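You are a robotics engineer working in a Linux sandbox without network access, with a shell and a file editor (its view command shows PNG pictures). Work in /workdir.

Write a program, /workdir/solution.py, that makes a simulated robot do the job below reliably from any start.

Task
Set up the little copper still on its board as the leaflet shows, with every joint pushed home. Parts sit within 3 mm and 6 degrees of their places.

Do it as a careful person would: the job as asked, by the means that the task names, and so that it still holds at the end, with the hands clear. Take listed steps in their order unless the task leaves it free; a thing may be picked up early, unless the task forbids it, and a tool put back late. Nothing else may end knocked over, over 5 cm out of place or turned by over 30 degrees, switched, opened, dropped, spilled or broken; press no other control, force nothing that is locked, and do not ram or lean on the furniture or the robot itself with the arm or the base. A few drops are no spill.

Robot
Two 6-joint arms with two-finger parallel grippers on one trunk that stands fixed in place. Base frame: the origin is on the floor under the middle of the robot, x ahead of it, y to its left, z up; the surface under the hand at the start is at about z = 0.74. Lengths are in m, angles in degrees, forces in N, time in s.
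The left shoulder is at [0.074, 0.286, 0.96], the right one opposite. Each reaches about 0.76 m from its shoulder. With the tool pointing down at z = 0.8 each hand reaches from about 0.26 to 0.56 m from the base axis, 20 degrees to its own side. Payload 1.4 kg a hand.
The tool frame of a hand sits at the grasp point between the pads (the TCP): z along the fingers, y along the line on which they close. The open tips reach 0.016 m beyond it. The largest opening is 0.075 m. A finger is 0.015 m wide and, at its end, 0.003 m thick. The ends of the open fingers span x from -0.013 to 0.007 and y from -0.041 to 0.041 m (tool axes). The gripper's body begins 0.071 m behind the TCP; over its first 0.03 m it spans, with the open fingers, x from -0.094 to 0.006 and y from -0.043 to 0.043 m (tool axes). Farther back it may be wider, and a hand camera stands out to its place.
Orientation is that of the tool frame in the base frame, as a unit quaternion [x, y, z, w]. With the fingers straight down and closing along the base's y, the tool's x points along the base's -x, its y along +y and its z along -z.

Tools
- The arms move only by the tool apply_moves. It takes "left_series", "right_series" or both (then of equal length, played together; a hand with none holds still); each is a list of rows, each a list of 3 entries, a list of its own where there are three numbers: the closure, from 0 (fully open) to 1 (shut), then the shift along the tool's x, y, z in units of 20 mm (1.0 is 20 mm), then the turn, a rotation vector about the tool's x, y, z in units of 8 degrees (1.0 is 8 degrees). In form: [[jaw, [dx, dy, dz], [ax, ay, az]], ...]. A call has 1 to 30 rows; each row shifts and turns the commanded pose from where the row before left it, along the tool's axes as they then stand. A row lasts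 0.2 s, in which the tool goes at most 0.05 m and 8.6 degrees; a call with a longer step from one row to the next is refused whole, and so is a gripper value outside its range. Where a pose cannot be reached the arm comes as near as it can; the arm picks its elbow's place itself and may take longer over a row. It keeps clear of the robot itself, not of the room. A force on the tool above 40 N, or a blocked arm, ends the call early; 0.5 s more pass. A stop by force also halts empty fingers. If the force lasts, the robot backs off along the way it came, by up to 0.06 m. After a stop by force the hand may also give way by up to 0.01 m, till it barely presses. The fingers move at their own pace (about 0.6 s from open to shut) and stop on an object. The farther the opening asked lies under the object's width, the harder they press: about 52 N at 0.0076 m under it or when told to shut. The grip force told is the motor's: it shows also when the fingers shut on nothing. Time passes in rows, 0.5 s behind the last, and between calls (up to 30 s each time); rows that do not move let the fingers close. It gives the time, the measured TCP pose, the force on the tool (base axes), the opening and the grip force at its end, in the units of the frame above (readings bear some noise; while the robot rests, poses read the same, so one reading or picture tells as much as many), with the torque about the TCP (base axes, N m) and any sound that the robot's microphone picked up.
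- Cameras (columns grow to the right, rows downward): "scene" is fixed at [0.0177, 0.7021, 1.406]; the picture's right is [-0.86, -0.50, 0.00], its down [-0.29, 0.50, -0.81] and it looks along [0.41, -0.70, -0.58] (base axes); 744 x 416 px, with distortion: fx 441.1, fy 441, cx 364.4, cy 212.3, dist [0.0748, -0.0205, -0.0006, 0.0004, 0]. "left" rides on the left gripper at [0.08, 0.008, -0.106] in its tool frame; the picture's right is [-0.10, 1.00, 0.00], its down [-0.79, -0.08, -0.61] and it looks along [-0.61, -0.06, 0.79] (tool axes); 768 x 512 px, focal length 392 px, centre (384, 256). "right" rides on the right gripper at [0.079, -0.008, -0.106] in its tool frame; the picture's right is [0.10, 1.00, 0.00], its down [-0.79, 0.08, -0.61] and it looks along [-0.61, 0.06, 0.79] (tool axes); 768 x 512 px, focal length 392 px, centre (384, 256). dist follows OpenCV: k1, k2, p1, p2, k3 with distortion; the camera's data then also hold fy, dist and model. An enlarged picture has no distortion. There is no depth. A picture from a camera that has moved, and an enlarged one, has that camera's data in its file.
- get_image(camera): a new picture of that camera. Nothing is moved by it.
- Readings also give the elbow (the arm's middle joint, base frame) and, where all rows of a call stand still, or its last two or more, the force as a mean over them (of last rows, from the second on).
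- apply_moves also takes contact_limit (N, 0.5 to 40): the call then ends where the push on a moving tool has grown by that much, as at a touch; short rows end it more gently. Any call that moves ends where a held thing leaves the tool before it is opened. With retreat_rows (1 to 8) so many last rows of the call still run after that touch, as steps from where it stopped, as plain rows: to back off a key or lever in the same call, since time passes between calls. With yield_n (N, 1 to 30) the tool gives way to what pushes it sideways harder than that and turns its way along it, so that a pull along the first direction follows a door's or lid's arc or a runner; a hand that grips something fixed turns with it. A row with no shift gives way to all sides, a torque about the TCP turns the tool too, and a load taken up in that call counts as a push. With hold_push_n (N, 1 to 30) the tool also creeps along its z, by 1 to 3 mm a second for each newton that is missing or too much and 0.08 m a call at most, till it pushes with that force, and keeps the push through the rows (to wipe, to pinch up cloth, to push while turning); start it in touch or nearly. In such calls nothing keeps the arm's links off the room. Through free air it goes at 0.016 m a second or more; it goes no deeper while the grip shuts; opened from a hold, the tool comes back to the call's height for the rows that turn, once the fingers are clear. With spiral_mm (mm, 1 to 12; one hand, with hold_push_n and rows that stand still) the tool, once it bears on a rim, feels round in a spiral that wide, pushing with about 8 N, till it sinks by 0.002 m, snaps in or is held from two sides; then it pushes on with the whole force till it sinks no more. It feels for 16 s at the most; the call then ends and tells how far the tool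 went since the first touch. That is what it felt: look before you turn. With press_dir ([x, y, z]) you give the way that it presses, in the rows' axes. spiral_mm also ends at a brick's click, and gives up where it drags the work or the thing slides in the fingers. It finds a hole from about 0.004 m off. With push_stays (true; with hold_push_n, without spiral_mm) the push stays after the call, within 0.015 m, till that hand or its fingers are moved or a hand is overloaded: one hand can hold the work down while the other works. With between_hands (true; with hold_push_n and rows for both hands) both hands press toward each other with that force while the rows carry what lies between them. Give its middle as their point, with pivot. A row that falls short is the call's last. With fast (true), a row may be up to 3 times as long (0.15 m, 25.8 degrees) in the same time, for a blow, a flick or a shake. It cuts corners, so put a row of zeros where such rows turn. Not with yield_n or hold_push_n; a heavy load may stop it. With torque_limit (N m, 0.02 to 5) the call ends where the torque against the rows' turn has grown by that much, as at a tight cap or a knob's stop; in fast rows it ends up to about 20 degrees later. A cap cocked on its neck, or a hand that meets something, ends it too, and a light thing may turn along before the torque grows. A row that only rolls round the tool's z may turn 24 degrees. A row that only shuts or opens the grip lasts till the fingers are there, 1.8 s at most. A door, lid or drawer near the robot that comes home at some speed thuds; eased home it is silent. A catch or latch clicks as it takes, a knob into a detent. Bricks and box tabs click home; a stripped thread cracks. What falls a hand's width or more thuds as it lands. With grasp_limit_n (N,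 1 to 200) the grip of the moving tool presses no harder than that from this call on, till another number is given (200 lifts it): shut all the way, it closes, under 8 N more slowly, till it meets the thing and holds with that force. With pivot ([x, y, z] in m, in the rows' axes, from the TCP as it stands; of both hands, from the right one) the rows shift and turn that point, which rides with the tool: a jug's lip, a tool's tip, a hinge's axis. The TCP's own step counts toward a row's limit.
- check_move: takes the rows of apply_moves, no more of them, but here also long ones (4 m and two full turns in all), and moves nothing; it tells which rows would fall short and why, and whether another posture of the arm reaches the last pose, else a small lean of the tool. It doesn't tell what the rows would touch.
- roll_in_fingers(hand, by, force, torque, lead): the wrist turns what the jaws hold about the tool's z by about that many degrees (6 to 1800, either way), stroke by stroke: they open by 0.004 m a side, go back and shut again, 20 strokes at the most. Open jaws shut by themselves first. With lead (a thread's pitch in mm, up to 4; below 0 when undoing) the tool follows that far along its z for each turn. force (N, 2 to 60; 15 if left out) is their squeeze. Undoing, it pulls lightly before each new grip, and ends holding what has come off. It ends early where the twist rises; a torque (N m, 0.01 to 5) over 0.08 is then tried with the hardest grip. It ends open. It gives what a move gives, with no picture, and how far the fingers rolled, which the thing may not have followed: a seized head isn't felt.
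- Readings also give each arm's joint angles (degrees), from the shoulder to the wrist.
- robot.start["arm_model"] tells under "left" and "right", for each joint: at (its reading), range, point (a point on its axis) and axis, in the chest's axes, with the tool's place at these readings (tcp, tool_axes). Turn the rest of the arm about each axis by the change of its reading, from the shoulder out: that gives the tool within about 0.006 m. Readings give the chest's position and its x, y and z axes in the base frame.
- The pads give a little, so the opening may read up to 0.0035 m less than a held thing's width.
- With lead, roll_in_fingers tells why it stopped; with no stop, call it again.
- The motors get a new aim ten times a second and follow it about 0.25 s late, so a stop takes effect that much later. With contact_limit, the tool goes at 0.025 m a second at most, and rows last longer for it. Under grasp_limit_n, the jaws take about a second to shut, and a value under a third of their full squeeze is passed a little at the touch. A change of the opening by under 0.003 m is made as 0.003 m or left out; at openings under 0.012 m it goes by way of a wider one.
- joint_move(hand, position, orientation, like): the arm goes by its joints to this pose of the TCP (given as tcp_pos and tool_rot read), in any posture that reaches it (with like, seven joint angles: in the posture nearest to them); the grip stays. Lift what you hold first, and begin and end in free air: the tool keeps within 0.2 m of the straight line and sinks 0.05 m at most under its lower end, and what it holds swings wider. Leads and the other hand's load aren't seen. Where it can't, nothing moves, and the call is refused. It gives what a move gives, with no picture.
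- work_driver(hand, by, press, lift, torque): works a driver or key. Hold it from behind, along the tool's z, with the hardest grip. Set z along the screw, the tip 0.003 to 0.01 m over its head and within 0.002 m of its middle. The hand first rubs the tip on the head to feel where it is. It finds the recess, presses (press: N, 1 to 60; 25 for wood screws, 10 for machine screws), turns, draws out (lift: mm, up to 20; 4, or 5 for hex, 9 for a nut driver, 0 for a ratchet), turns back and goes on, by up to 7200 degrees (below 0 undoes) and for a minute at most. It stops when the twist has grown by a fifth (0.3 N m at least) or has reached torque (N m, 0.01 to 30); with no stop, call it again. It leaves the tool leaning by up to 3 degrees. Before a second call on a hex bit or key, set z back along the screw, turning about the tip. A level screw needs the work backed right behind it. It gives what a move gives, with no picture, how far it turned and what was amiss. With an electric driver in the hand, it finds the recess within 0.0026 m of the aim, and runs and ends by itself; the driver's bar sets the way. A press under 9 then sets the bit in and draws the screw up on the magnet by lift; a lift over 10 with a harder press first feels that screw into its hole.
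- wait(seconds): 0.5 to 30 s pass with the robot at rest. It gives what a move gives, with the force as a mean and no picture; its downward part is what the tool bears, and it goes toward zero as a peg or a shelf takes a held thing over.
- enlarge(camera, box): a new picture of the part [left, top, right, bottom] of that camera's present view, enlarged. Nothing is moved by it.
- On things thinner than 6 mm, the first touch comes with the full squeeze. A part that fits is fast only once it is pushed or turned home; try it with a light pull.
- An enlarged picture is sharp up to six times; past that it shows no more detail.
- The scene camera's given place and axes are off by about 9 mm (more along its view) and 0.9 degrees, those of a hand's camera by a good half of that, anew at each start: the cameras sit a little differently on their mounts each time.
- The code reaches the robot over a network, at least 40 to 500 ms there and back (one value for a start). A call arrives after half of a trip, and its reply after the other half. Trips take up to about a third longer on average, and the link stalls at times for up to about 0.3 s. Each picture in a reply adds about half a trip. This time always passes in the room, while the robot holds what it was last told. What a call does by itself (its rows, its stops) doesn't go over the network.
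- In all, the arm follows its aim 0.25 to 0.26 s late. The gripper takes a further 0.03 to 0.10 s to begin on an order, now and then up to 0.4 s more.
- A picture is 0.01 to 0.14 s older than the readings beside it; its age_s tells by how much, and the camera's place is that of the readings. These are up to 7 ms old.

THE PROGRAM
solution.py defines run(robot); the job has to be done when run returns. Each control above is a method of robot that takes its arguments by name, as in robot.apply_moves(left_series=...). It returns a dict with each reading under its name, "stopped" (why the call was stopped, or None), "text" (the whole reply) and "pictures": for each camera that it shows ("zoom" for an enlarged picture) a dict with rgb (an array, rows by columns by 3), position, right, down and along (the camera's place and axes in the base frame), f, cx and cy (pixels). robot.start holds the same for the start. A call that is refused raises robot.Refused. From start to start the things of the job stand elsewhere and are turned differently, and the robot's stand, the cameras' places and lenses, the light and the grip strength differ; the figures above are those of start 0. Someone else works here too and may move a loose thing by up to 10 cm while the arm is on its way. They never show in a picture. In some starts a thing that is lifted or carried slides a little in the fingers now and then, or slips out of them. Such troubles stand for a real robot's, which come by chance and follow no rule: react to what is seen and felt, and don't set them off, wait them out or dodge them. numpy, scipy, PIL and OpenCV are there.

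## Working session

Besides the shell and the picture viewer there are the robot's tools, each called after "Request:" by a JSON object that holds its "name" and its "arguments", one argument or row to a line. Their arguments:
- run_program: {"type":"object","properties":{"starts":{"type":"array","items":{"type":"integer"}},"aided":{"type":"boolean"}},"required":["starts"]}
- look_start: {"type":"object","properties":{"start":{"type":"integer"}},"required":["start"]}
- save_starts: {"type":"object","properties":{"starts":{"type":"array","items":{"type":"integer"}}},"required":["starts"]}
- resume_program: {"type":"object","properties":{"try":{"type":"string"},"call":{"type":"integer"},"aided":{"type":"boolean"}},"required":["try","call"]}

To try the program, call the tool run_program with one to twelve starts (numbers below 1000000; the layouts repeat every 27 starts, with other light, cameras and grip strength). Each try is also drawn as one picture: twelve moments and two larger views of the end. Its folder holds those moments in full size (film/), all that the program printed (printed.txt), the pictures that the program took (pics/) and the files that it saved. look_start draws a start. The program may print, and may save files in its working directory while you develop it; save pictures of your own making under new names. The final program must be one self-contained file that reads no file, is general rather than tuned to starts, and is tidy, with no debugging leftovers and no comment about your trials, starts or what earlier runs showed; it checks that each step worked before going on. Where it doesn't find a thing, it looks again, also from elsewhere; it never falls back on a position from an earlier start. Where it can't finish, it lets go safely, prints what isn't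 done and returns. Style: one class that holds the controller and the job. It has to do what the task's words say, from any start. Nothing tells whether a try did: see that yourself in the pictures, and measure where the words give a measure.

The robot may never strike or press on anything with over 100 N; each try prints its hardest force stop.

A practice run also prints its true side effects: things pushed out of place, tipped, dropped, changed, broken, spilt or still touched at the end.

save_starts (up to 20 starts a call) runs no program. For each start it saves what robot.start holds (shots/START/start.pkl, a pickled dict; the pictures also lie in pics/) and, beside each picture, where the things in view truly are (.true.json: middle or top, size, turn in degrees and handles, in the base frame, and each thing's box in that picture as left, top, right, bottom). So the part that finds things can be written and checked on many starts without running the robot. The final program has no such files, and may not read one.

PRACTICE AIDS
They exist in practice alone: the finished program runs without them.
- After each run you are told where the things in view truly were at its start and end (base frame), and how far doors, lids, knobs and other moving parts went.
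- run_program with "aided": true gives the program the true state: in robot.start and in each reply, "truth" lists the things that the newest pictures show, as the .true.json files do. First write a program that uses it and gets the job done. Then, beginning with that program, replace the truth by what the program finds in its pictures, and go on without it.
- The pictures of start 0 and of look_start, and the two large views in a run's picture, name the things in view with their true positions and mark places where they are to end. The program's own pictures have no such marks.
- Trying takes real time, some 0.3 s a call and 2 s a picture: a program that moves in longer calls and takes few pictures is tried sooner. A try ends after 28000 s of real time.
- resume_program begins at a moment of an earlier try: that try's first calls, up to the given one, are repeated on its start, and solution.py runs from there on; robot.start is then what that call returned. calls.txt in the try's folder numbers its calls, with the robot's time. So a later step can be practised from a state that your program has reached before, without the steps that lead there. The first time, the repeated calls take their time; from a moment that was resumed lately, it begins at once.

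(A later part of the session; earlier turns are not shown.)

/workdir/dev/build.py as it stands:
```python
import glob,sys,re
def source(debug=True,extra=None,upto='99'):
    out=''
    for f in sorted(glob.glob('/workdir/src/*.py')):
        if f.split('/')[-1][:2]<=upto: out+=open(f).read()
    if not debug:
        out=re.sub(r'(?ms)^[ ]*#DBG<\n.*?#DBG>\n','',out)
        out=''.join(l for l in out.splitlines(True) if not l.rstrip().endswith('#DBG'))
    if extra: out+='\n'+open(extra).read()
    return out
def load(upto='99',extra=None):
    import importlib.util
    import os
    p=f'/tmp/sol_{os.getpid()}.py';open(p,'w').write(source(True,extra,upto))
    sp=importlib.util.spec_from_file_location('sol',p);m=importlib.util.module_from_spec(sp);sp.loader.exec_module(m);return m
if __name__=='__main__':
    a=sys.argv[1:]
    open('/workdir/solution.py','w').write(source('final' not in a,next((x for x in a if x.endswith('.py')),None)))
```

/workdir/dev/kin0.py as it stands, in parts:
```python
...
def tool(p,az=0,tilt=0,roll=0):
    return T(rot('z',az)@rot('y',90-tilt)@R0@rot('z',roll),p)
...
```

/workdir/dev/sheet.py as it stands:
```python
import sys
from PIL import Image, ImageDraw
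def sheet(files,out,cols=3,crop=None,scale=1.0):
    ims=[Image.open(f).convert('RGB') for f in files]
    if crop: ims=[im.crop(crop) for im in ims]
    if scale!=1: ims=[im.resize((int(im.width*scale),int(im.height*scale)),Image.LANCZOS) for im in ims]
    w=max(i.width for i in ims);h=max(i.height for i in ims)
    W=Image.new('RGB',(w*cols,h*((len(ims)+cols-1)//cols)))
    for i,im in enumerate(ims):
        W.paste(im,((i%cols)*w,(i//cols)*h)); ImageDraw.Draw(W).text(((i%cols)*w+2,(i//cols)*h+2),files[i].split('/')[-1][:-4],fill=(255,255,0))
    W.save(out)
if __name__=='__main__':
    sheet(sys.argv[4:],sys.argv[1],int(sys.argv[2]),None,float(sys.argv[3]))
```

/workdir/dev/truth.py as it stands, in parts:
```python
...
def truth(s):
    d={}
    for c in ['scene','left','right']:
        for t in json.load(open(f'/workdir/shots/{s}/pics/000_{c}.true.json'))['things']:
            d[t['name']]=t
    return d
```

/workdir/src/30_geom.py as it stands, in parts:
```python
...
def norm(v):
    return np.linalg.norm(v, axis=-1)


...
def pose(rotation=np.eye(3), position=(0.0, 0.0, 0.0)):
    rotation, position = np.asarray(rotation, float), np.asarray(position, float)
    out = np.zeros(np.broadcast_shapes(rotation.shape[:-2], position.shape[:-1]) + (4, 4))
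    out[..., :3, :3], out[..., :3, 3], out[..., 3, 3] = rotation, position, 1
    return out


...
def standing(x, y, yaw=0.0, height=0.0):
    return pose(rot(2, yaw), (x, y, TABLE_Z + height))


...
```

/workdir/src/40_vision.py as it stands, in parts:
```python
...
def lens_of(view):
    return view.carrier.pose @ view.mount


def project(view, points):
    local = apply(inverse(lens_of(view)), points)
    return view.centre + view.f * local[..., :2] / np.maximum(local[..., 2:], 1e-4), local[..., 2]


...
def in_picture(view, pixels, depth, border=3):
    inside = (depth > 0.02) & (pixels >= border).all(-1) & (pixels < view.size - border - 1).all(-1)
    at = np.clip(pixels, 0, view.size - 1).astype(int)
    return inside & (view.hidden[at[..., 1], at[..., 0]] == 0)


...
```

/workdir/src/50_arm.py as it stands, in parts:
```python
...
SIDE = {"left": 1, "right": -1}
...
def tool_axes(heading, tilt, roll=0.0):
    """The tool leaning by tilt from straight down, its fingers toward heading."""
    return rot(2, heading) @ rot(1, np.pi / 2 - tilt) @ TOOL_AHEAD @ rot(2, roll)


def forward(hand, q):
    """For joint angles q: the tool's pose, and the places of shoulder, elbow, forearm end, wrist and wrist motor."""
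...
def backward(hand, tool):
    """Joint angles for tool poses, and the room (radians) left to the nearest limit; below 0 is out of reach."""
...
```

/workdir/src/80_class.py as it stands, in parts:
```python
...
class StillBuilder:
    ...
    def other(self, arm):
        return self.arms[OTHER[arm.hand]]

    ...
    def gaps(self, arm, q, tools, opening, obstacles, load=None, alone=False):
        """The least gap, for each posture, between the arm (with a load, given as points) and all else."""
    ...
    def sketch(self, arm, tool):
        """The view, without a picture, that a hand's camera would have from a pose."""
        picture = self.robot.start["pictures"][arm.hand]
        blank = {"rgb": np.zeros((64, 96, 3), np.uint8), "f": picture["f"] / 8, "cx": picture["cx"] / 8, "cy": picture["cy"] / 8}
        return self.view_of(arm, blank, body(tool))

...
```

View /workdir/start0/pics/000_scene.png

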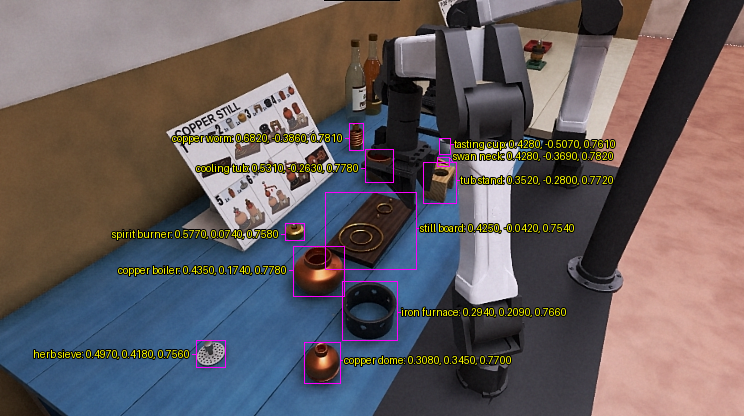

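```bash
cd /workdir && cat dev/common.py dev/truth.py dev/collect.py; python3 -c "
import json
d=json.load(open('shots/0/pics/000_scene.true.json'))
print(json.dumps(d)[:5000])
"; ls runs runs/009_start9 | head -50; ls pics
```

```text
import sys,json,glob,time,pickle; sys.path.insert(0,'/workdir/dev')
import numpy as np,cv2
import build
from truth import truth
S=build.load()
np.set_printoptions(precision=2,suppress=True,linewidth=170)
NAMES={'still board':'board','spirit burner':'burner','iron furnace':'furnace','copper boiler':'boiler','herb sieve':'sieve','copper dome':'dome','tasting cup':'cup','tub stand':'stand','cooling tub':'tub','copper worm':'worm','swan neck':'neck','thermometer':'thermometer','pipe holder':'pipe holder','thermometer holder':'block','leaflet':'leaflet'}
def pic(f):
    d=json.load(open(f[:-4]+'.json'));d['rgb']=cv2.imread(f)[...,::-1].copy();return d
def true_poses(s):
    out={}
    for n,t in truth(s).items():
        if n in NAMES and NAMES[n] in S.SHAPES:
            a=np.radians(t['yaw']);M=S.standing(*t['centre'][:2],a,t['foot_top_z'][0]-.74)
            if n=='swan neck': M=M@S.pose(position=(0,0,0))
            out[NAMES[n]]=M
    return out
def draw(view,things,obst=(),scale=1,crop=None,gamma=1):
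    im=cv2.resize(view.rgb[...,::-1],None,fx=scale,fy=scale,interpolation=cv2.INTER_CUBIC).copy()
    if gamma!=1: im=(255*(im/255.)**gamma).astype(np.uint8)
    for n,b in things.items():
        e=S.visible_edges(view,n,b.pose,[(S.shape_of(m),c.pose,2e-4) for m,c in things.items() if m!=n]+list(obst))
        if len(e.index)==0: continue
        px,nm,l=S.edges_in_view(view,e,b.pose)
        for p,r in zip((px+.5)*scale-.5,e.rim):
            cv2.circle(im,tuple(np.round(p*16).astype(int)),14,(0,255,0) if r else (255,0,255),-1,cv2.LINE_AA,4)
    return im
def tile(ims,cols,out):
    w=max(i.shape[1] for i in ims);h=max(i.shape[0] for i in ims)
    W=np.zeros((h*((len(ims)+cols-1)//cols),w*cols,3),np.uint8)
    for k,i in enumerate(ims): W[k//cols*h:k//cols*h+i.shape[0],k%cols*w:k%cols*w+i.shape[1]]=i
    cv2.imwrite(out,W)
def aim_camera(view,things,reach,blur):
    E=[S.visible_edges(view,n,b.pose) for n,b in things.items()]
    P=[S.edges_in_view(view,e,things[e.name].pose)+(e.trust,e.rim) for e in E if len(e.index)]
    px,nm,l,tr,rim=[np.concatenate(a) for a in zip(*P)]
    sh,sc=S.best_shift(view,px,nm,l*tr,rim,reach,blur)
    c=px.mean(0);view.camera.pose[:3,:3]=S.swing(S.sight(view,c+sh)[0],S.sight(view,c)[0])@view.camera.pose[:3,:3]
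    return sh,sc
import json
def truth(s):
    d={}
    for c in ['scene','left','right']:
        for t in json.load(open(f'/workdir/shots/{s}/pics/000_{c}.true.json'))['things']:
            d[t['name']]=t
    return d
NAMES={'still board':'board','spirit burner':'burner','iron furnace':'furnace','copper boiler':'boiler','herb sieve':'sieve','copper dome':'dome','tasting cup':'cup','tub stand':'stand','cooling tub':'tub','copper worm':'worm','swan neck':'neck','thermometer':'thermometer','pipe holder':'pipe holder','thermometer holder':'block'}
def run(robot):
    import pickle
    rd=lambda r,h: pose(Rotation.from_quat(r[h+"_tool_rot"]).as_matrix(),r[h+"_tcp_pos"])
    things={}
    for t in robot.start["truth"]:
        if t["name"] in NAMES: things[NAMES[t["name"]]]=body(standing(*t["centre"][:2],t["yaw"]*DEG,t["foot_top_z"][0]-.74))
    rng=np.random.default_rng(int(1e4*abs(things["board"].pose[0,3])))
    out=[]
    def jm(h,M): return robot.joint_move(hand=h,position=list(M[:3,3]),orientation=list(Rotation.from_matrix(M[:3,:3]).as_quat()))
    for h,s in SIDE.items():
        mount=inverse(rd(robot.start,h))@camera_pose(robot.start["pictures"][h])
        jm(OTHER[h],pose(tool_axes(-s*40*DEG,20*DEG),(.3,-s*.5,1.0)))
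        names=[n for n,b in things.items() if s*b.pose[1,3]>-.05 and n not in("block","pipe holder")]+["board"]
        for k in range(22):
            n=names[k%len(names)];c=apply(things[n].pose,shape_of(n).middle[None])[0]
            for tries in range(3000):
                az=bearing(h,c)[0]+rng.uniform(-1,1);R=tool_axes(az,rng.uniform(-25,55)*DEG,rng.uniform(-.4,.4))
                ray=R@mount[:3,:3]@unit(np.array([rng.uniform(-.3,.3),rng.uniform(-.45,-.2),1]))
                eye=c-ray*rng.uniform(.2,.42);M=pose(R,eye-R@mount[:3,3])
                q,room=backward(h,M)
                if room>.1 and M[2,3]>.9 and eye[2]>.91 and M[0,3]<.5 and eye[0]>.22 and M[0,3]>.24 and s*M[1,3]>-.15 and abs(q[0])<1.2: break
            else: continue
            try: jm(h,M)
            except robot.Refused as e: continue
            r=robot.apply_moves(**{h+"_series":[[0,[0,0,0],[0,0,0]]]*3})
            p=robot.get_image(camera=h)["pictures"][h]
            cam=body(camera_pose(p),.01,.05);v=make_view(p,cam);v.hidden=hand_mask(v,mount,.075,.004)
            E=[visible_edges(v,m,b.pose) for m,b in things.items()]
            P=[edges_in_view(v,e,things[e.name].pose)+(e.trust,e.rim) for e in E if len(e.index)]
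            px,nm,l,tr,rim=[np.concatenate(a) for a in zip(*P)]
            sh,sc=best_shift(v,px,nm,l*tr,rim,50,4)
            u=project(v,c[None])[0][0]+sh;rad=max(43,1.15*v.f*shape_of(n).radius/norm(c-eye))
            z=robot.enlarge(camera=h,box=[int(x) for x in np.clip([u[0]-rad,u[1]-rad,u[0]+rad,u[1]+rad],0,[768,512,768,512])])["pictures"]["zoom"]
            out.append(dict(hand=h,name=n,tool=rd(r,h),q=r[h+"_joint angles"],force=r[h+"_contact_force"],pic=p,zoom=z,mount=mount))
    pickle.dump((out,{n:b.pose for n,b in things.items()}),open("data.pkl","wb"))
{"time_s": 0.0, "things": [{"name": "still board", "centre": [0.425, -0.042, 0.754], "size": [0.256, 0.124, 0.028], "yaw": -87.0, "tilt": 0, "foot_top_z": [0.74, 0.768], "box": [325, 192, 416, 269]}, {"name": "spirit burner", "centre": [0.577, 0.074, 0.758], "size": [0.044, 0.044, 0.035], "yaw": -38.0, "tilt": 0, "foot_top_z": [0.74, 0.775], "box": [285, 223, 304, 240]}, {"name": "iron furnace", "centre": [0.294, 0.209, 0.766], "size": [0.102, 0.102, 0.052], "yaw": -163.0, "tilt": 0, "foot_top_z": [0.74, 0.792], "box": [342, 281, 397, 340]}, {"name": "copper boiler", "centre": [0.435, 0.174, 0.778], "size": [0.11, 0.11, 0.076], "yaw": -177.0, "tilt": 0, "foot_top_z": [0.74, 0.816], "box": [293, 246, 344, 296]}, {"name": "herb sieve", "centre": [0.497, 0.418, 0.756], "size": [0.048, 0.048, 0.032], "yaw": -96.0, "tilt": 0, "foot_top_z": [0.74, 0.772], "box": [196, 340, 225, 367]}, {"name": "copper dome", "centre": [0.308, 0.345, 0.77], "size": [0.062, 0.062, 0.061], "yaw": 59.0, "tilt": 0, "foot_top_z": [0.74, 0.801], "box": [304, 342, 340, 383]}, {"name": "tasting cup", "centre": [0.428, -0.507, 0.761], "size": [0.04, 0.04, 0.042], "yaw": 16.0, "tilt": 0, "foot_top_z": [0.74, 0.782], "box": [439, 138, 450, 154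]}, {"name": "tub stand", "centre": [0.352, -0.28, 0.772], "size": [0.092, 0.058, 0.064], "yaw": 95.0, "tilt": 0, "foot_top_z": [0.74, 0.804], "box": [423, 162, 456, 203]}, {"name": "cooling tub", "centre": [0.531, -0.263, 0.778], "size": [0.078, 0.078, 0.077], "yaw": 37.0, "tilt": 0, "foot_top_z": [0.74, 0.817], "box": [365, 149, 393, 182]}, {"name": "copper worm", "centre": [0.682, -0.386, 0.781], "size": [0.045, 0.043, 0.082], "yaw": -95.0, "tilt": 0, "foot_top_z": [0.74, 0.822], "box": [349, 123, 363, 150]}, {"name": "swan neck", "centre": [0.428, -0.369, 0.782], "size": [0.145, 0.014, 0.073], "yaw": 178.0, "tilt": 0, "foot_top_z": [0.746, 0.819], "box": [437, 157, 449, 166]}, {"name": "thermometer", "centre": [0.274, -0.452, 0.752], "size": [0.03, 0.03, 0.024], "yaw": 17.0, "tilt": 0, "foot_top_z": [0.74, 0.764]}, {"name": "pipe holder", "centre": [0.429, -0.369, 0.759], "size": [0.168, 0.044, 0.039], "yaw": 178.0, "tilt": 0, "foot_top_z": [0.74, 0.779]}, {"name": "thermometer holder", "centre": [0.33, -0.475, 0.749], "size": [0.036, 0.036, 0.018], "yaw": -90.0, "tilt": 0, "foot_top_z": [0.74, 0.758]}]}
runs:
002_start1
003_start0
004_start0
005_start0
005_start11
005_start16
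005_start5
006_start0
007_start9
008_start9
009_start15
009_start5
009_start9

runs/009_start9:
calls.txt
data.pkl
film
film.png
pics
printed.txt
solution.py
gal0.png
gal11.png
gal16.png
gal5.png
layouts.png
leaf.png
scenes0.png
scenes1.png
tmp.png
tmp2.png
```

View /workdir/pics/leaf.png

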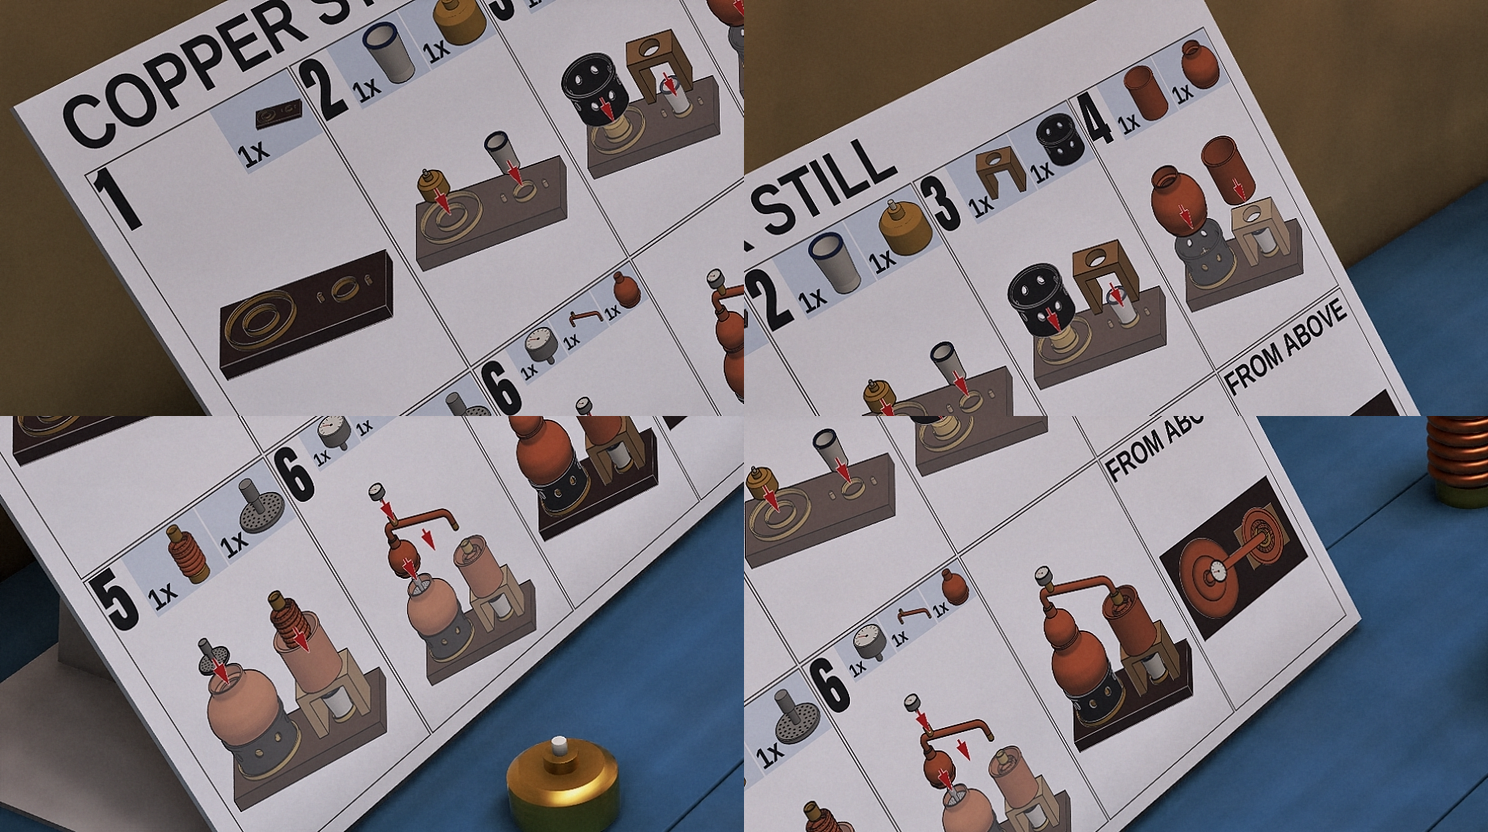

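View /workdir/pics/layouts.png

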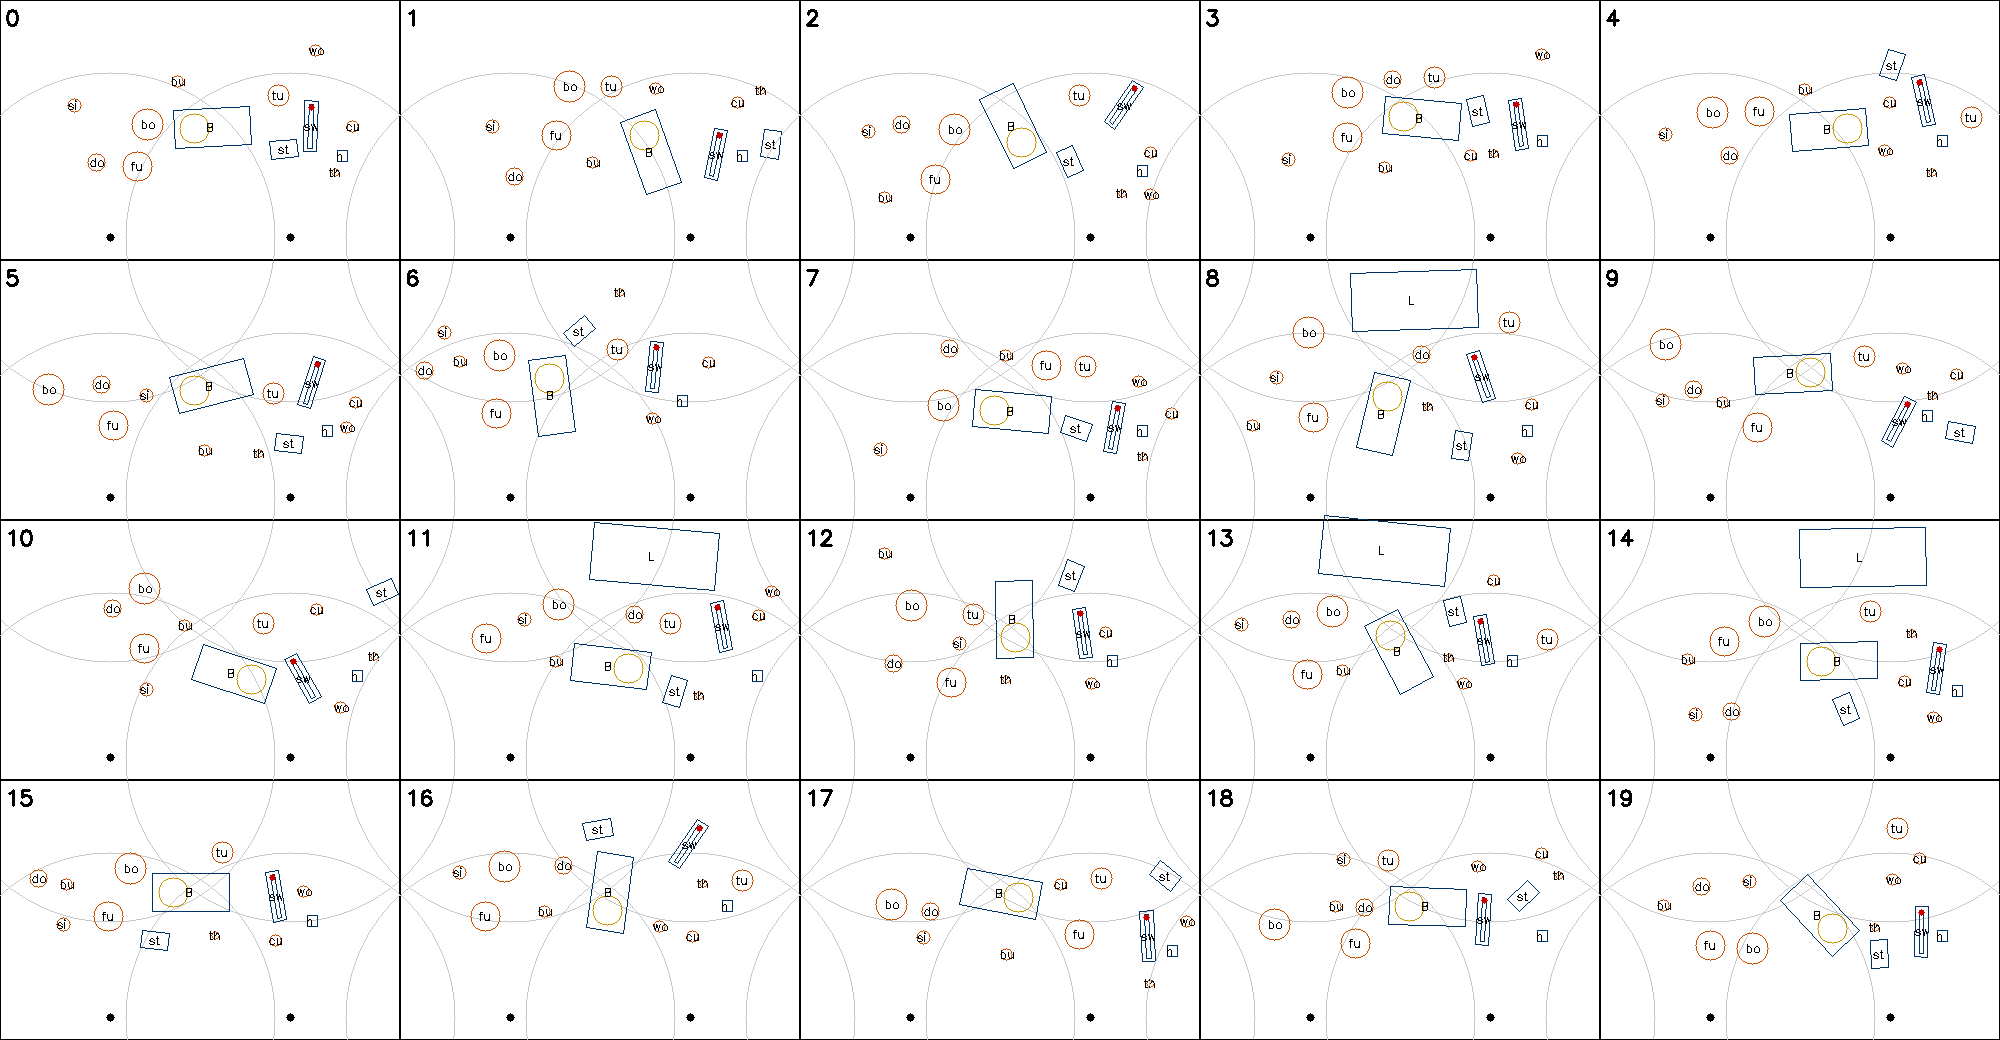

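```bash
cd /workdir && cat runs/007_start9/printed.txt | head -70; cat runs/007_start9/calls.txt | head -20; python3 -c "
import pickle
d=pickle.load(open('shots/0/start.pkl','rb'))
print(d.keys()); print(d['text'][:3000])
"
```

```text
1 1.5 s joint_move
2 2.8 s joint_move
3 4.1 s apply_moves
4 5.3 s joint_move
5 8.6 s apply_moves
6 11.8 s apply_moves
7 13.5 s wait
8 16.8 s apply_moves
9 18.5 s wait
10 18.8 s get_image
11 20.2 s joint_move
12 21.9 s wait
13 22.2 s enlarge
14 23.4 s joint_move
15 25.1 s wait
16 25.3 s enlarge
17 26.5 s joint_move
18 29.8 s apply_moves
19 31.3 s apply_moves
20 33.4 s apply_moves
dict_keys(['stopped', 'text', 't', 'left_tcp_pos', 'left_tool_rot', 'left_contact_force', 'left_moment', 'left_gripper_width', 'left_gripper_force', 'left_joint angles', 'left_elbow', 'right_tcp_pos', 'right_tool_rot', 'right_contact_force', 'right_moment', 'right_gripper_width', 'right_gripper_force', 'right_joint angles', 'right_elbow', 'chest position', 'chest axes', 'pictures', 'arm_model'])
t: 0.0
left_tcp_pos: [0.2693, 0.0469, 0.9597]
left_tool_rot: [0.002, 1.0, -0.004, 0.0]
left_contact_force: [0.2, 0.4, 0.1]
left_moment: [0.0, 0.01, 0.0]
left_gripper_width: 0.0749
left_gripper_force: 0.0
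left_joint angles: [44.9, 18.7, 0.0, 87.3, 73.7, 89.7, 44.7]
left_elbow: [0.1341, 0.226, 1.2099]
right_tcp_pos: [0.3038, -0.2518, 0.9596]
right_tool_rot: [0.0, 1.0, 0.002, 0.0]
right_contact_force: [0.2, -0.1, -0.1]
right_moment: [-0.02, 0.0, -0.02]
right_gripper_width: 0.0749
right_gripper_force: 0.0
right_joint angles: [9.4, 4.5, 0.0, 104.6, 70.9, 89.8, 9.4]
right_elbow: [0.0999, -0.2931, 1.223]
chest position: [-0.0, 0.0001, 0.96]
chest axes: [[1.0, -0.0004, 0.0], [0.0004, 1.0, 0.0], [0.0, 0.0, 1.0]]
```

```bash
cd /workdir && cat > dev/common.py <<'EOF'
import sys,json,glob,time,pickle,os; sys.path.insert(0,'/workdir/dev')
import numpy as np,cv2
import build
from truth import truth
S=build.load()
np.set_printoptions(precision=2,suppress=True,linewidth=170)
NAMES={'still board':'board','spirit burner':'burner','iron furnace':'furnace','copper boiler':'boiler','herb sieve':'sieve','copper dome':'dome','tasting cup':'cup','tub stand':'stand','cooling tub':'tub','copper worm':'worm','swan neck':'neck','thermometer':'thermometer','pipe holder':'pipe holder','thermometer holder':'block','leaflet':'leaflet'}
def pic(f):
    d=json.load(open(f[:-4]+'.json'));d['rgb']=cv2.imread(f)[...,::-1].copy();return d
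def true_poses(s):
    out={}
    for n,t in truth(s).items():
        if n in NAMES and NAMES[n] in S.SHAPES:
            out[NAMES[n]]=S.standing(*t['centre'][:2],np.radians(t['yaw']),t['foot_top_z'][0]-.74)
    return out
def tile(ims,cols,out):
    w=max(i.shape[1] for i in ims);h=max(i.shape[0] for i in ims)
    W=np.zeros((h*((len(ims)+cols-1)//cols),w*cols,3),np.uint8)
    for k,i in enumerate(ims): W[k//cols*h:k//cols*h+i.shape[0],k%cols*w:k%cols*w+i.shape[1]]=i
    cv2.imwrite(out,W)
class Fake:
    class Refused(Exception): pass
    def __init__(s,n): s.start=pickle.load(open(f'/workdir/shots/{n}/start.pkl','rb'))
EOF
cat > dev/t.py <<'EOF'
from common import *
for s in range(20):
    r=Fake(s).start
    print(s,r['left_tcp_pos'],r['right_tcp_pos'],r['left_tool_rot'],r['chest position'],[ (n,t['centre'],t['size'],t['yaw']) for n,t in truth(s).items() if n not in NAMES or n=='leaflet'])
P=np.array([t['centre'] for s in range(20) for n,t in truth(s).items() if n in NAMES and n!='leaflet'])
print(P.min(0),P.max(0))
EOF
python3 dev/t.py; python3 dev/sheet.py pics/tmp.png 4 0.6 shots/{0,1,2,3,4,5}/pics/000_{left,right}.png
```

```text
0 [0.2693, 0.0469, 0.9597] [0.3038, -0.2518, 0.9596] [0.002, 1.0, -0.004, 0.0] [-0.0, 0.0001, 0.96] []
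1 [0.3052, 0.3802, 0.9576] [0.3517, -0.3617, 0.9604] [-0.001, 1.0, 0.004, -0.002] [-0.0, 0.0, 0.9599] []
2 [0.3134, 0.3522, 0.9563] [0.3463, -0.3729, 0.9605] [-0.001, 1.0, 0.003, -0.003] [-0.0002, -0.0, 0.9602] []
3 [0.2682, 0.0561, 0.9596] [0.3323, -0.2137, 0.9597] [0.001, 1.0, 0.001, 0.002] [-0.0, 0.0, 0.9601] []
4 [0.269, 0.0514, 0.9603] [0.365, -0.2764, 0.9603] [0.002, 1.0, 0.0, 0.002] [0.0, 0.0001, 0.96] []
5 [0.2973, 0.3983, 0.9828] [0.3288, -0.2784, 0.9604] [-0.002, 1.0, 0.004, -0.003] [-0.0001, 0.0002, 0.9601] []
6 [0.253, 0.4738, 1.0189] [0.3131, -0.1158, 0.9605] [-0.001, 1.0, 0.003, 0.001] [0.0001, 0.0, 0.96] []
7 [0.274, 0.0007, 0.9593] [0.2585, -0.2979, 0.9809] [0.002, 1.0, -0.001, 0.003] [-0.0001, 0.0001, 0.9601] []
8 [0.271, 0.0303, 0.9607] [0.3989, -0.3003, 0.9584] [0.001, 1.0, -0.004, -0.002] [0.0, -0.0002, 0.96] [('leaflet', [0.715, -0.047, 0.873], [0.42, 0.193, 0.265], -88.0), ('white cachaca bottle', [0.745, -0.52, 0.877], [0.072, 0.072, 0.275], -90.0)]
9 [0.2689, 0.0467, 0.9607] [0.3242, -0.2238, 0.9606] [0.002, 1.0, -0.003, -0.001] [0.0002, 0.0, 0.9599] []
10 [0.2717, 0.0234, 0.961] [0.2774, -0.282, 1.012] [0.001, 1.0, 0.003, 0.0] [-0.0, -0.0, 0.9601] []
11 [0.2738, -0.0101, 0.9604] [0.3394, -0.3023, 0.9604] [0.002, 1.0, -0.001, 0.002] [0.0001, 0.0001, 0.9598] [('leaflet', [0.728, -0.181, 0.873], [0.42, 0.193, 0.265], -95.0)]
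12 [0.2904, 0.4238, 0.9606] [0.3222, -0.2282, 1.0213] [-0.002, 1.0, 0.004, 0.001] [0.0, 0.0, 0.96] []
13 [0.3254, 0.08, 0.9607] [0.2389, -0.4859, 0.9842] [0.001, 1.0, 0.0, 0.003] [0.0, 0.0, 0.9599] [('leaflet', [0.747, 0.052, 0.873], [0.42, 0.193, 0.265], -96.0)]
14 [0.3147, 0.3513, 0.9572] [0.3987, -0.2999, 0.9575] [-0.002, 1.0, 0.004, -0.002] [0.0002, 0.0, 0.96] [('leaflet', [0.725, -0.209, 0.873], [0.42, 0.193, 0.265], -89.0)]
15 [0.2812, 0.4366, 0.9584] [0.2845, -0.1742, 0.9971] [0.0, 1.0, 0.004, -0.002] [-0.0002, 0.0001, 0.96] []
16 [0.2782, 0.4388, 0.9589] [0.3231, -0.2272, 0.9605] [-0.001, 1.0, 0.003, -0.002] [-0.0, -0.0001, 0.96] []
17 [0.3208, 0.0883, 0.9609] [0.2762, -0.5754, 0.9617] [0.002, 1.0, 0.0, -0.003] [0.0, 0.0, 0.9601] []
18 [0.2905, 0.4188, 1.0117] [0.3714, -0.2827, 0.9598] [-0.002, 1.0, 0.006, 0.001] [0.0, -0.0, 0.96] []
19 [0.2704, 0.0419, 0.9604] [0.2832, -0.2751, 0.9874] [0.002, 1.0, 0.001, 0.002] [-0.0001, 0.0001, 0.9601] []
[ 0.17 -0.62  0.75] [0.74 0.59 0.78]
```

View /workdir/pics/tmp.png

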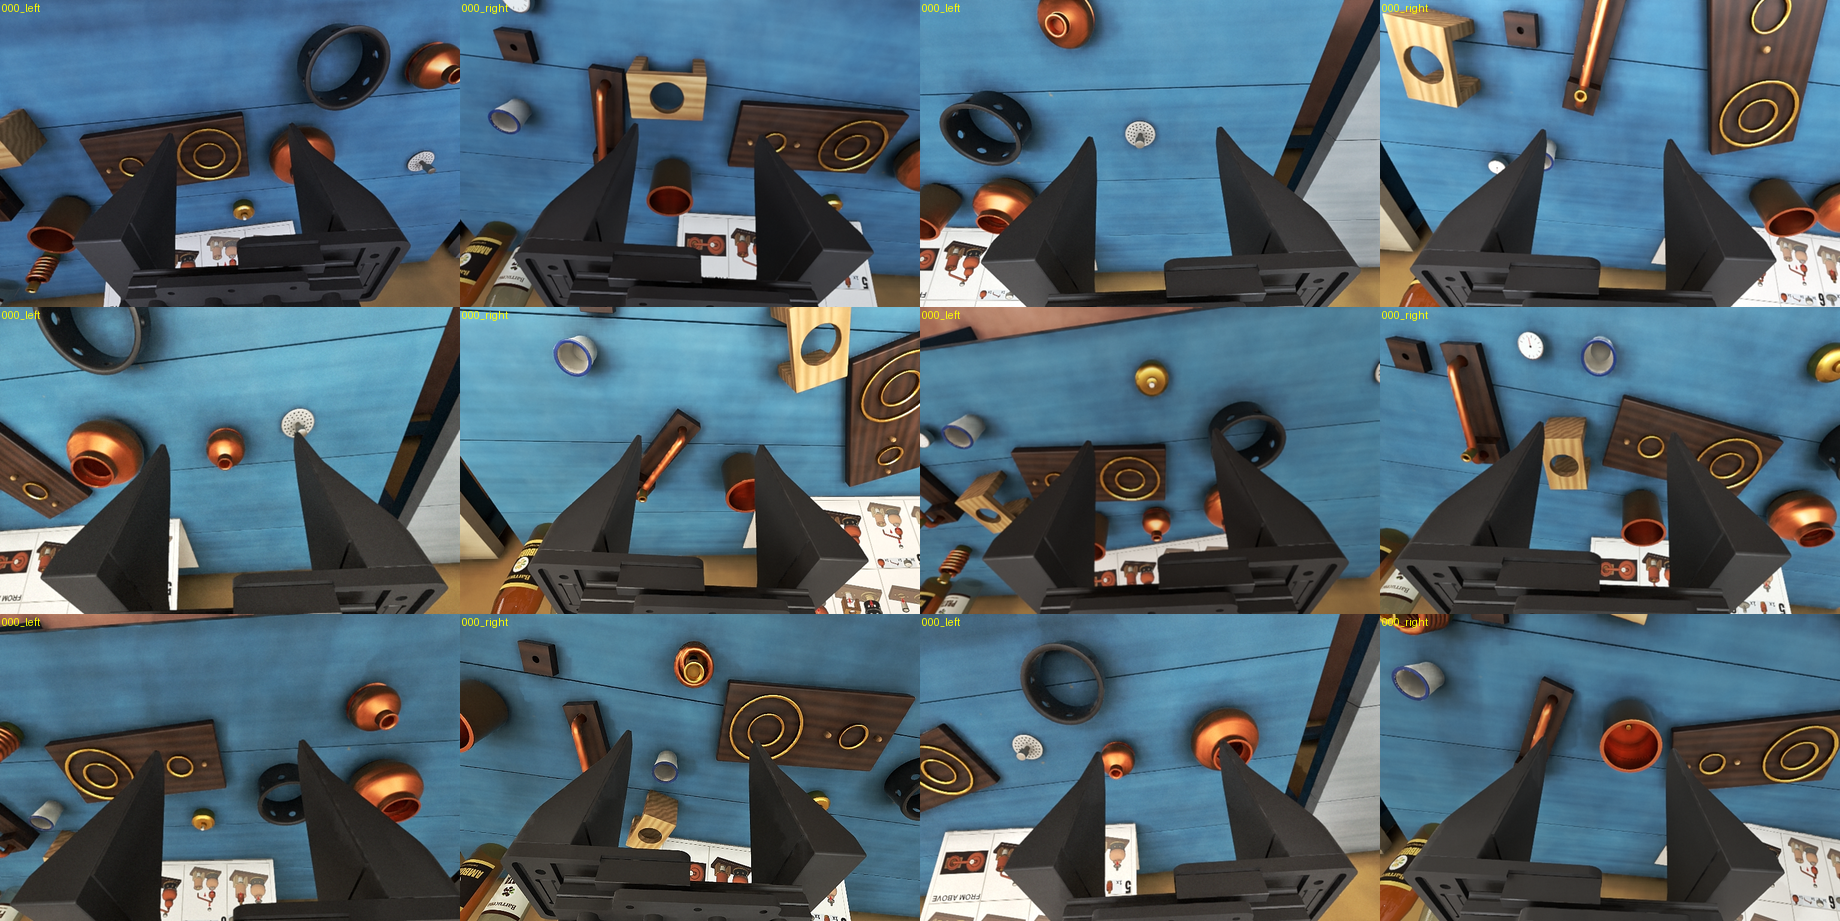

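```bash
cd /workdir && cat > dev/t_cover.py <<'EOF'
from common import *
B=S.StillBuilder(Fake(0))
SURVEY=[(0.30,0.10,1.0,-25,8,0),(0.38,-0.03,0.98,-35,5,0),(0.50,0.06,1.0,-10,15,0),(0.50,0.27,1.0,0,15,0),(0.42,0.40,0.98,-30,15,-35),(0.48,0.52,1.0,10,15,0),(0.27,0.52,1.0,25,0,0),(0.30,0.25,0.98,20,5,45),(0.24,0.28,1.0,-5,-8,0)]
x,y=np.meshgrid(np.arange(.8,.1,-.005),np.arange(.75,-.75,-.005),indexing='ij')
P=np.stack([x,y,0*x+.75],-1);cnt=np.zeros(x.shape)
for h,arm in B.arms.items():
    side=S.SIDE[h];arm.width=0;o=B.other(arm);o.q=S.PARKED;o.tool.pose=S.forward(o.hand,o.q)[0]
    for (X,Y,Z,hd,t,r) in SURVEY:
        M=S.pose(S.tool_axes(side*hd*S.DEG,t*S.DEG,side*r*S.DEG),(X,side*Y,Z))
        q,room=S.backward(h,M)
        v=B.sketch(arm,M);px,d=S.project(v,P)
        ok=S.in_picture(v,px,d,3);e=S.lens_of(v)[:3,3];ok&=S.norm(P-e)<.56
        cnt+=ok
        if h=='left':print(q/S.DEG,room/S.DEG,e,B.gaps(arm,q[None],M[None],0,[]))
im=cv2.applyColorMap(np.uint8(np.clip(cnt*28,0,255)),cv2.COLORMAP_JET);im=cv2.resize(im,None,fx=4,fy=4,interpolation=cv2.INTER_NEAREST)
for s in range(20):
    for n,M in true_poses(s).items(): cv2.circle(im,(int((.75-M[1,3])*800),int((.8-M[0,3])*800)),3,(0,0,0),-1)
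for i in range(0,cnt.shape[0],10):
    for j in range(0,cnt.shape[1],10): cv2.putText(im,'%d'%cnt[i,j],(4*j,4*i+5),0,.4,(255,255,255),1)
cv2.imwrite('pics/tmp.png',im)
EOF
python3 dev/t_cover.py
```

```text
[38.91 11.19 86.85 74.19 91.92 13.78] 13.808983795683009 [0.22 0.15 1.09] [0.03]
[ 45.23  60.34  13.76 100.98  90.89  10.19] -57.29577951308232 [0.31 0.03 1.08] [0.03]
[28.63 58.47 13.76 93.52 94.74 18.04] -57.29577951308232 [0.4  0.09 1.08] [0.03]
[ 3.91 37.33 49.46 78.24 91.01  3.77] 9.761850822070148 [0.4  0.28 1.08] [0.03]
[-19.02  22.8   76.54  70.7   78.73 -13.03] 17.300547846571895 [0.32 0.41 1.06] [0.03]
[-27.67  56.9   13.76  95.01  85.5  -17.1 ] -57.29577951308232 [0.38 0.51 1.08] [0.03]
[-43.68  16.44  81.16  82.41  90.   -18.68] 5.594801950849707 [0.19 0.49 1.11] [0.03]
[ 15.46  -0.3  104.47  71.75  92.9   -9.65] 16.24700340546439 [0.22 0.29 1.08] [0.03]
[  5.98  -3.04 104.94  86.1   89.86   0.97] 1.8968627477237046 [0.18 0.29 1.12] [0.03]
```

View /workdir/pics/tmp.png

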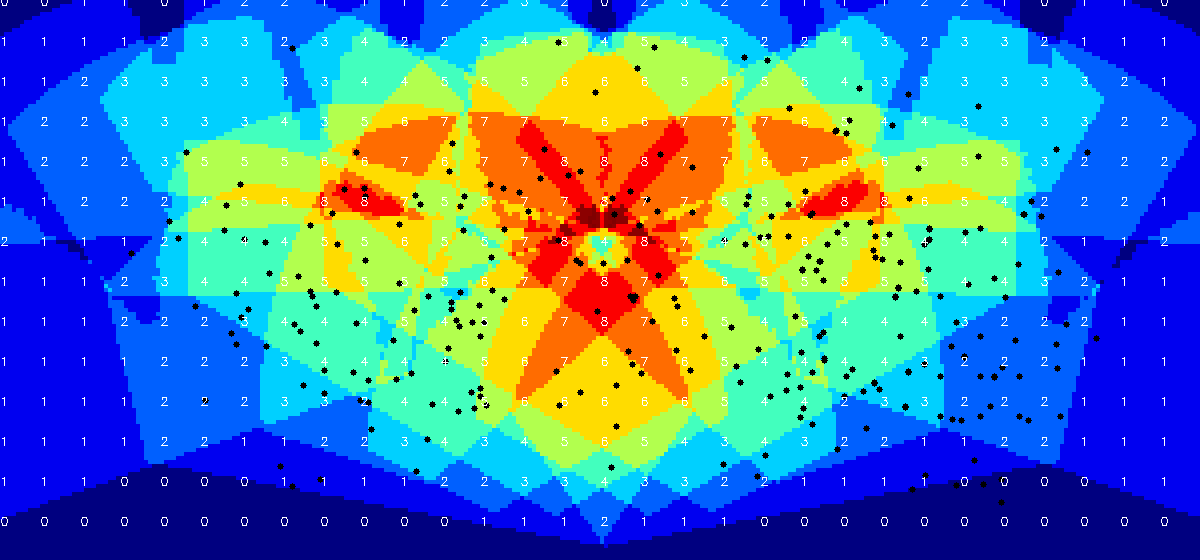

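```bash
cd /workdir && cat > dev/t_cover.py <<'EOF'
from common import *
B=S.StillBuilder(Fake(0))
x,y=np.meshgrid(np.arange(.8,.1,-.02),np.arange(.74,-.75,-.02),indexing='ij')
P=np.stack([x,y,0*x+.75],-1)
want=(x>.15)&(x<.77)&(abs(y)<.69)
h='left';arm=B.arms[h];arm.width=0;o=B.other(arm);o.q=S.PARKED;o.tool.pose=S.forward(o.hand,o.q)[0]
rng=np.random.default_rng(1);C=[]
while len(C)<900:
    p=(round(rng.uniform(.2,.56),2),round(rng.uniform(-.05,.62),2),rng.choice([.95,.98]),10*rng.integers(-10,11),5*rng.integers(-3,7))
    M=S.pose(S.tool_axes(p[3]*S.DEG,p[4]*S.DEG),p[:3]);q,room=S.backward(h,M)
    if room<9*S.DEG or abs(q[5])>80*S.DEG or abs(q[4]-np.pi/2)>25*S.DEG or abs(q[0])>70*S.DEG or B.gaps(arm,q[None],M[None],0,[])[0]<.029: continue
    v=B.sketch(arm,M);px,d=S.project(v,P);e=S.lens_of(v)[:3,3]
    if e[0]<.19: continue
    ok=S.in_picture(v,px,d,4)*np.clip((.62-S.norm(P-e))/.2,0,1)
    ok=cv2.erode(ok,np.ones((2,2)))
    C.append((p,ok,ok[:,::-1]))
def val(sel):
    cnt=sum(C[i][1]+C[i][2] for i in sel)
    s=(1-np.exp(-cnt/1.6))[want].sum()
    for a in sel:
        for b in sel:
            if a<b:
                pa,pb=C[a][0],C[b][0]
                s-=25*np.exp(-(np.hypot(pa[0]-pb[0],pa[1]-pb[1])/.09)**2-((pa[3]-pb[3])/60)**2)
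    return s
sel=[]
for k in range(9): sel.append(max(range(len(C)),key=lambda i:val(sel+[i]) if i not in sel else -1))
for it in range(2):
    for k in range(9):
        r=sel[:k]+sel[k+1:];sel[k]=max(range(len(C)),key=lambda i:val(r+[i]) if i not in r else -1)
for i in sorted(sel,key=lambda i:C[i][0][1]): print(tuple(float(a) for a in C[i][0]))
cnt=sum(C[i][1]+C[i][2] for i in sel)
im=cv2.applyColorMap(np.uint8(np.clip(cnt*36,0,255)),cv2.COLORMAP_JET);im=cv2.resize(im,None,fx=16,fy=16,interpolation=cv2.INTER_NEAREST)
for s in range(20):
    for n,M in true_poses(s).items(): cv2.circle(im,(int((.75-M[1,3])*800),int((.81-M[0,3])*800)),3,(0,0,0),-1)
for i in range(0,cnt.shape[0],2):
    for j in range(0,cnt.shape[1],2): cv2.putText(im,'%.0f'%cnt[i,j],(16*j,16*i+12),0,.4,(255,255,255),1)
cv2.imwrite('pics/tmp.png',im)
EOF
python3 dev/t_cover.py
```

```text
(0.31, 0.09, 0.98, 50.0, -5.0)
(0.53, 0.23, 0.95, 10.0, 25.0)
(0.45, 0.25, 0.95, -70.0, 0.0)
(0.28, 0.3, 0.98, 50.0, 0.0)
(0.29, 0.32, 0.95, -40.0, -5.0)
(0.46, 0.4, 0.95, 80.0, 5.0)
(0.45, 0.46, 0.95, -10.0, 10.0)
(0.39, 0.47, 0.95, 90.0, -5.0)
(0.29, 0.51, 0.95, -20.0, 5.0)
```

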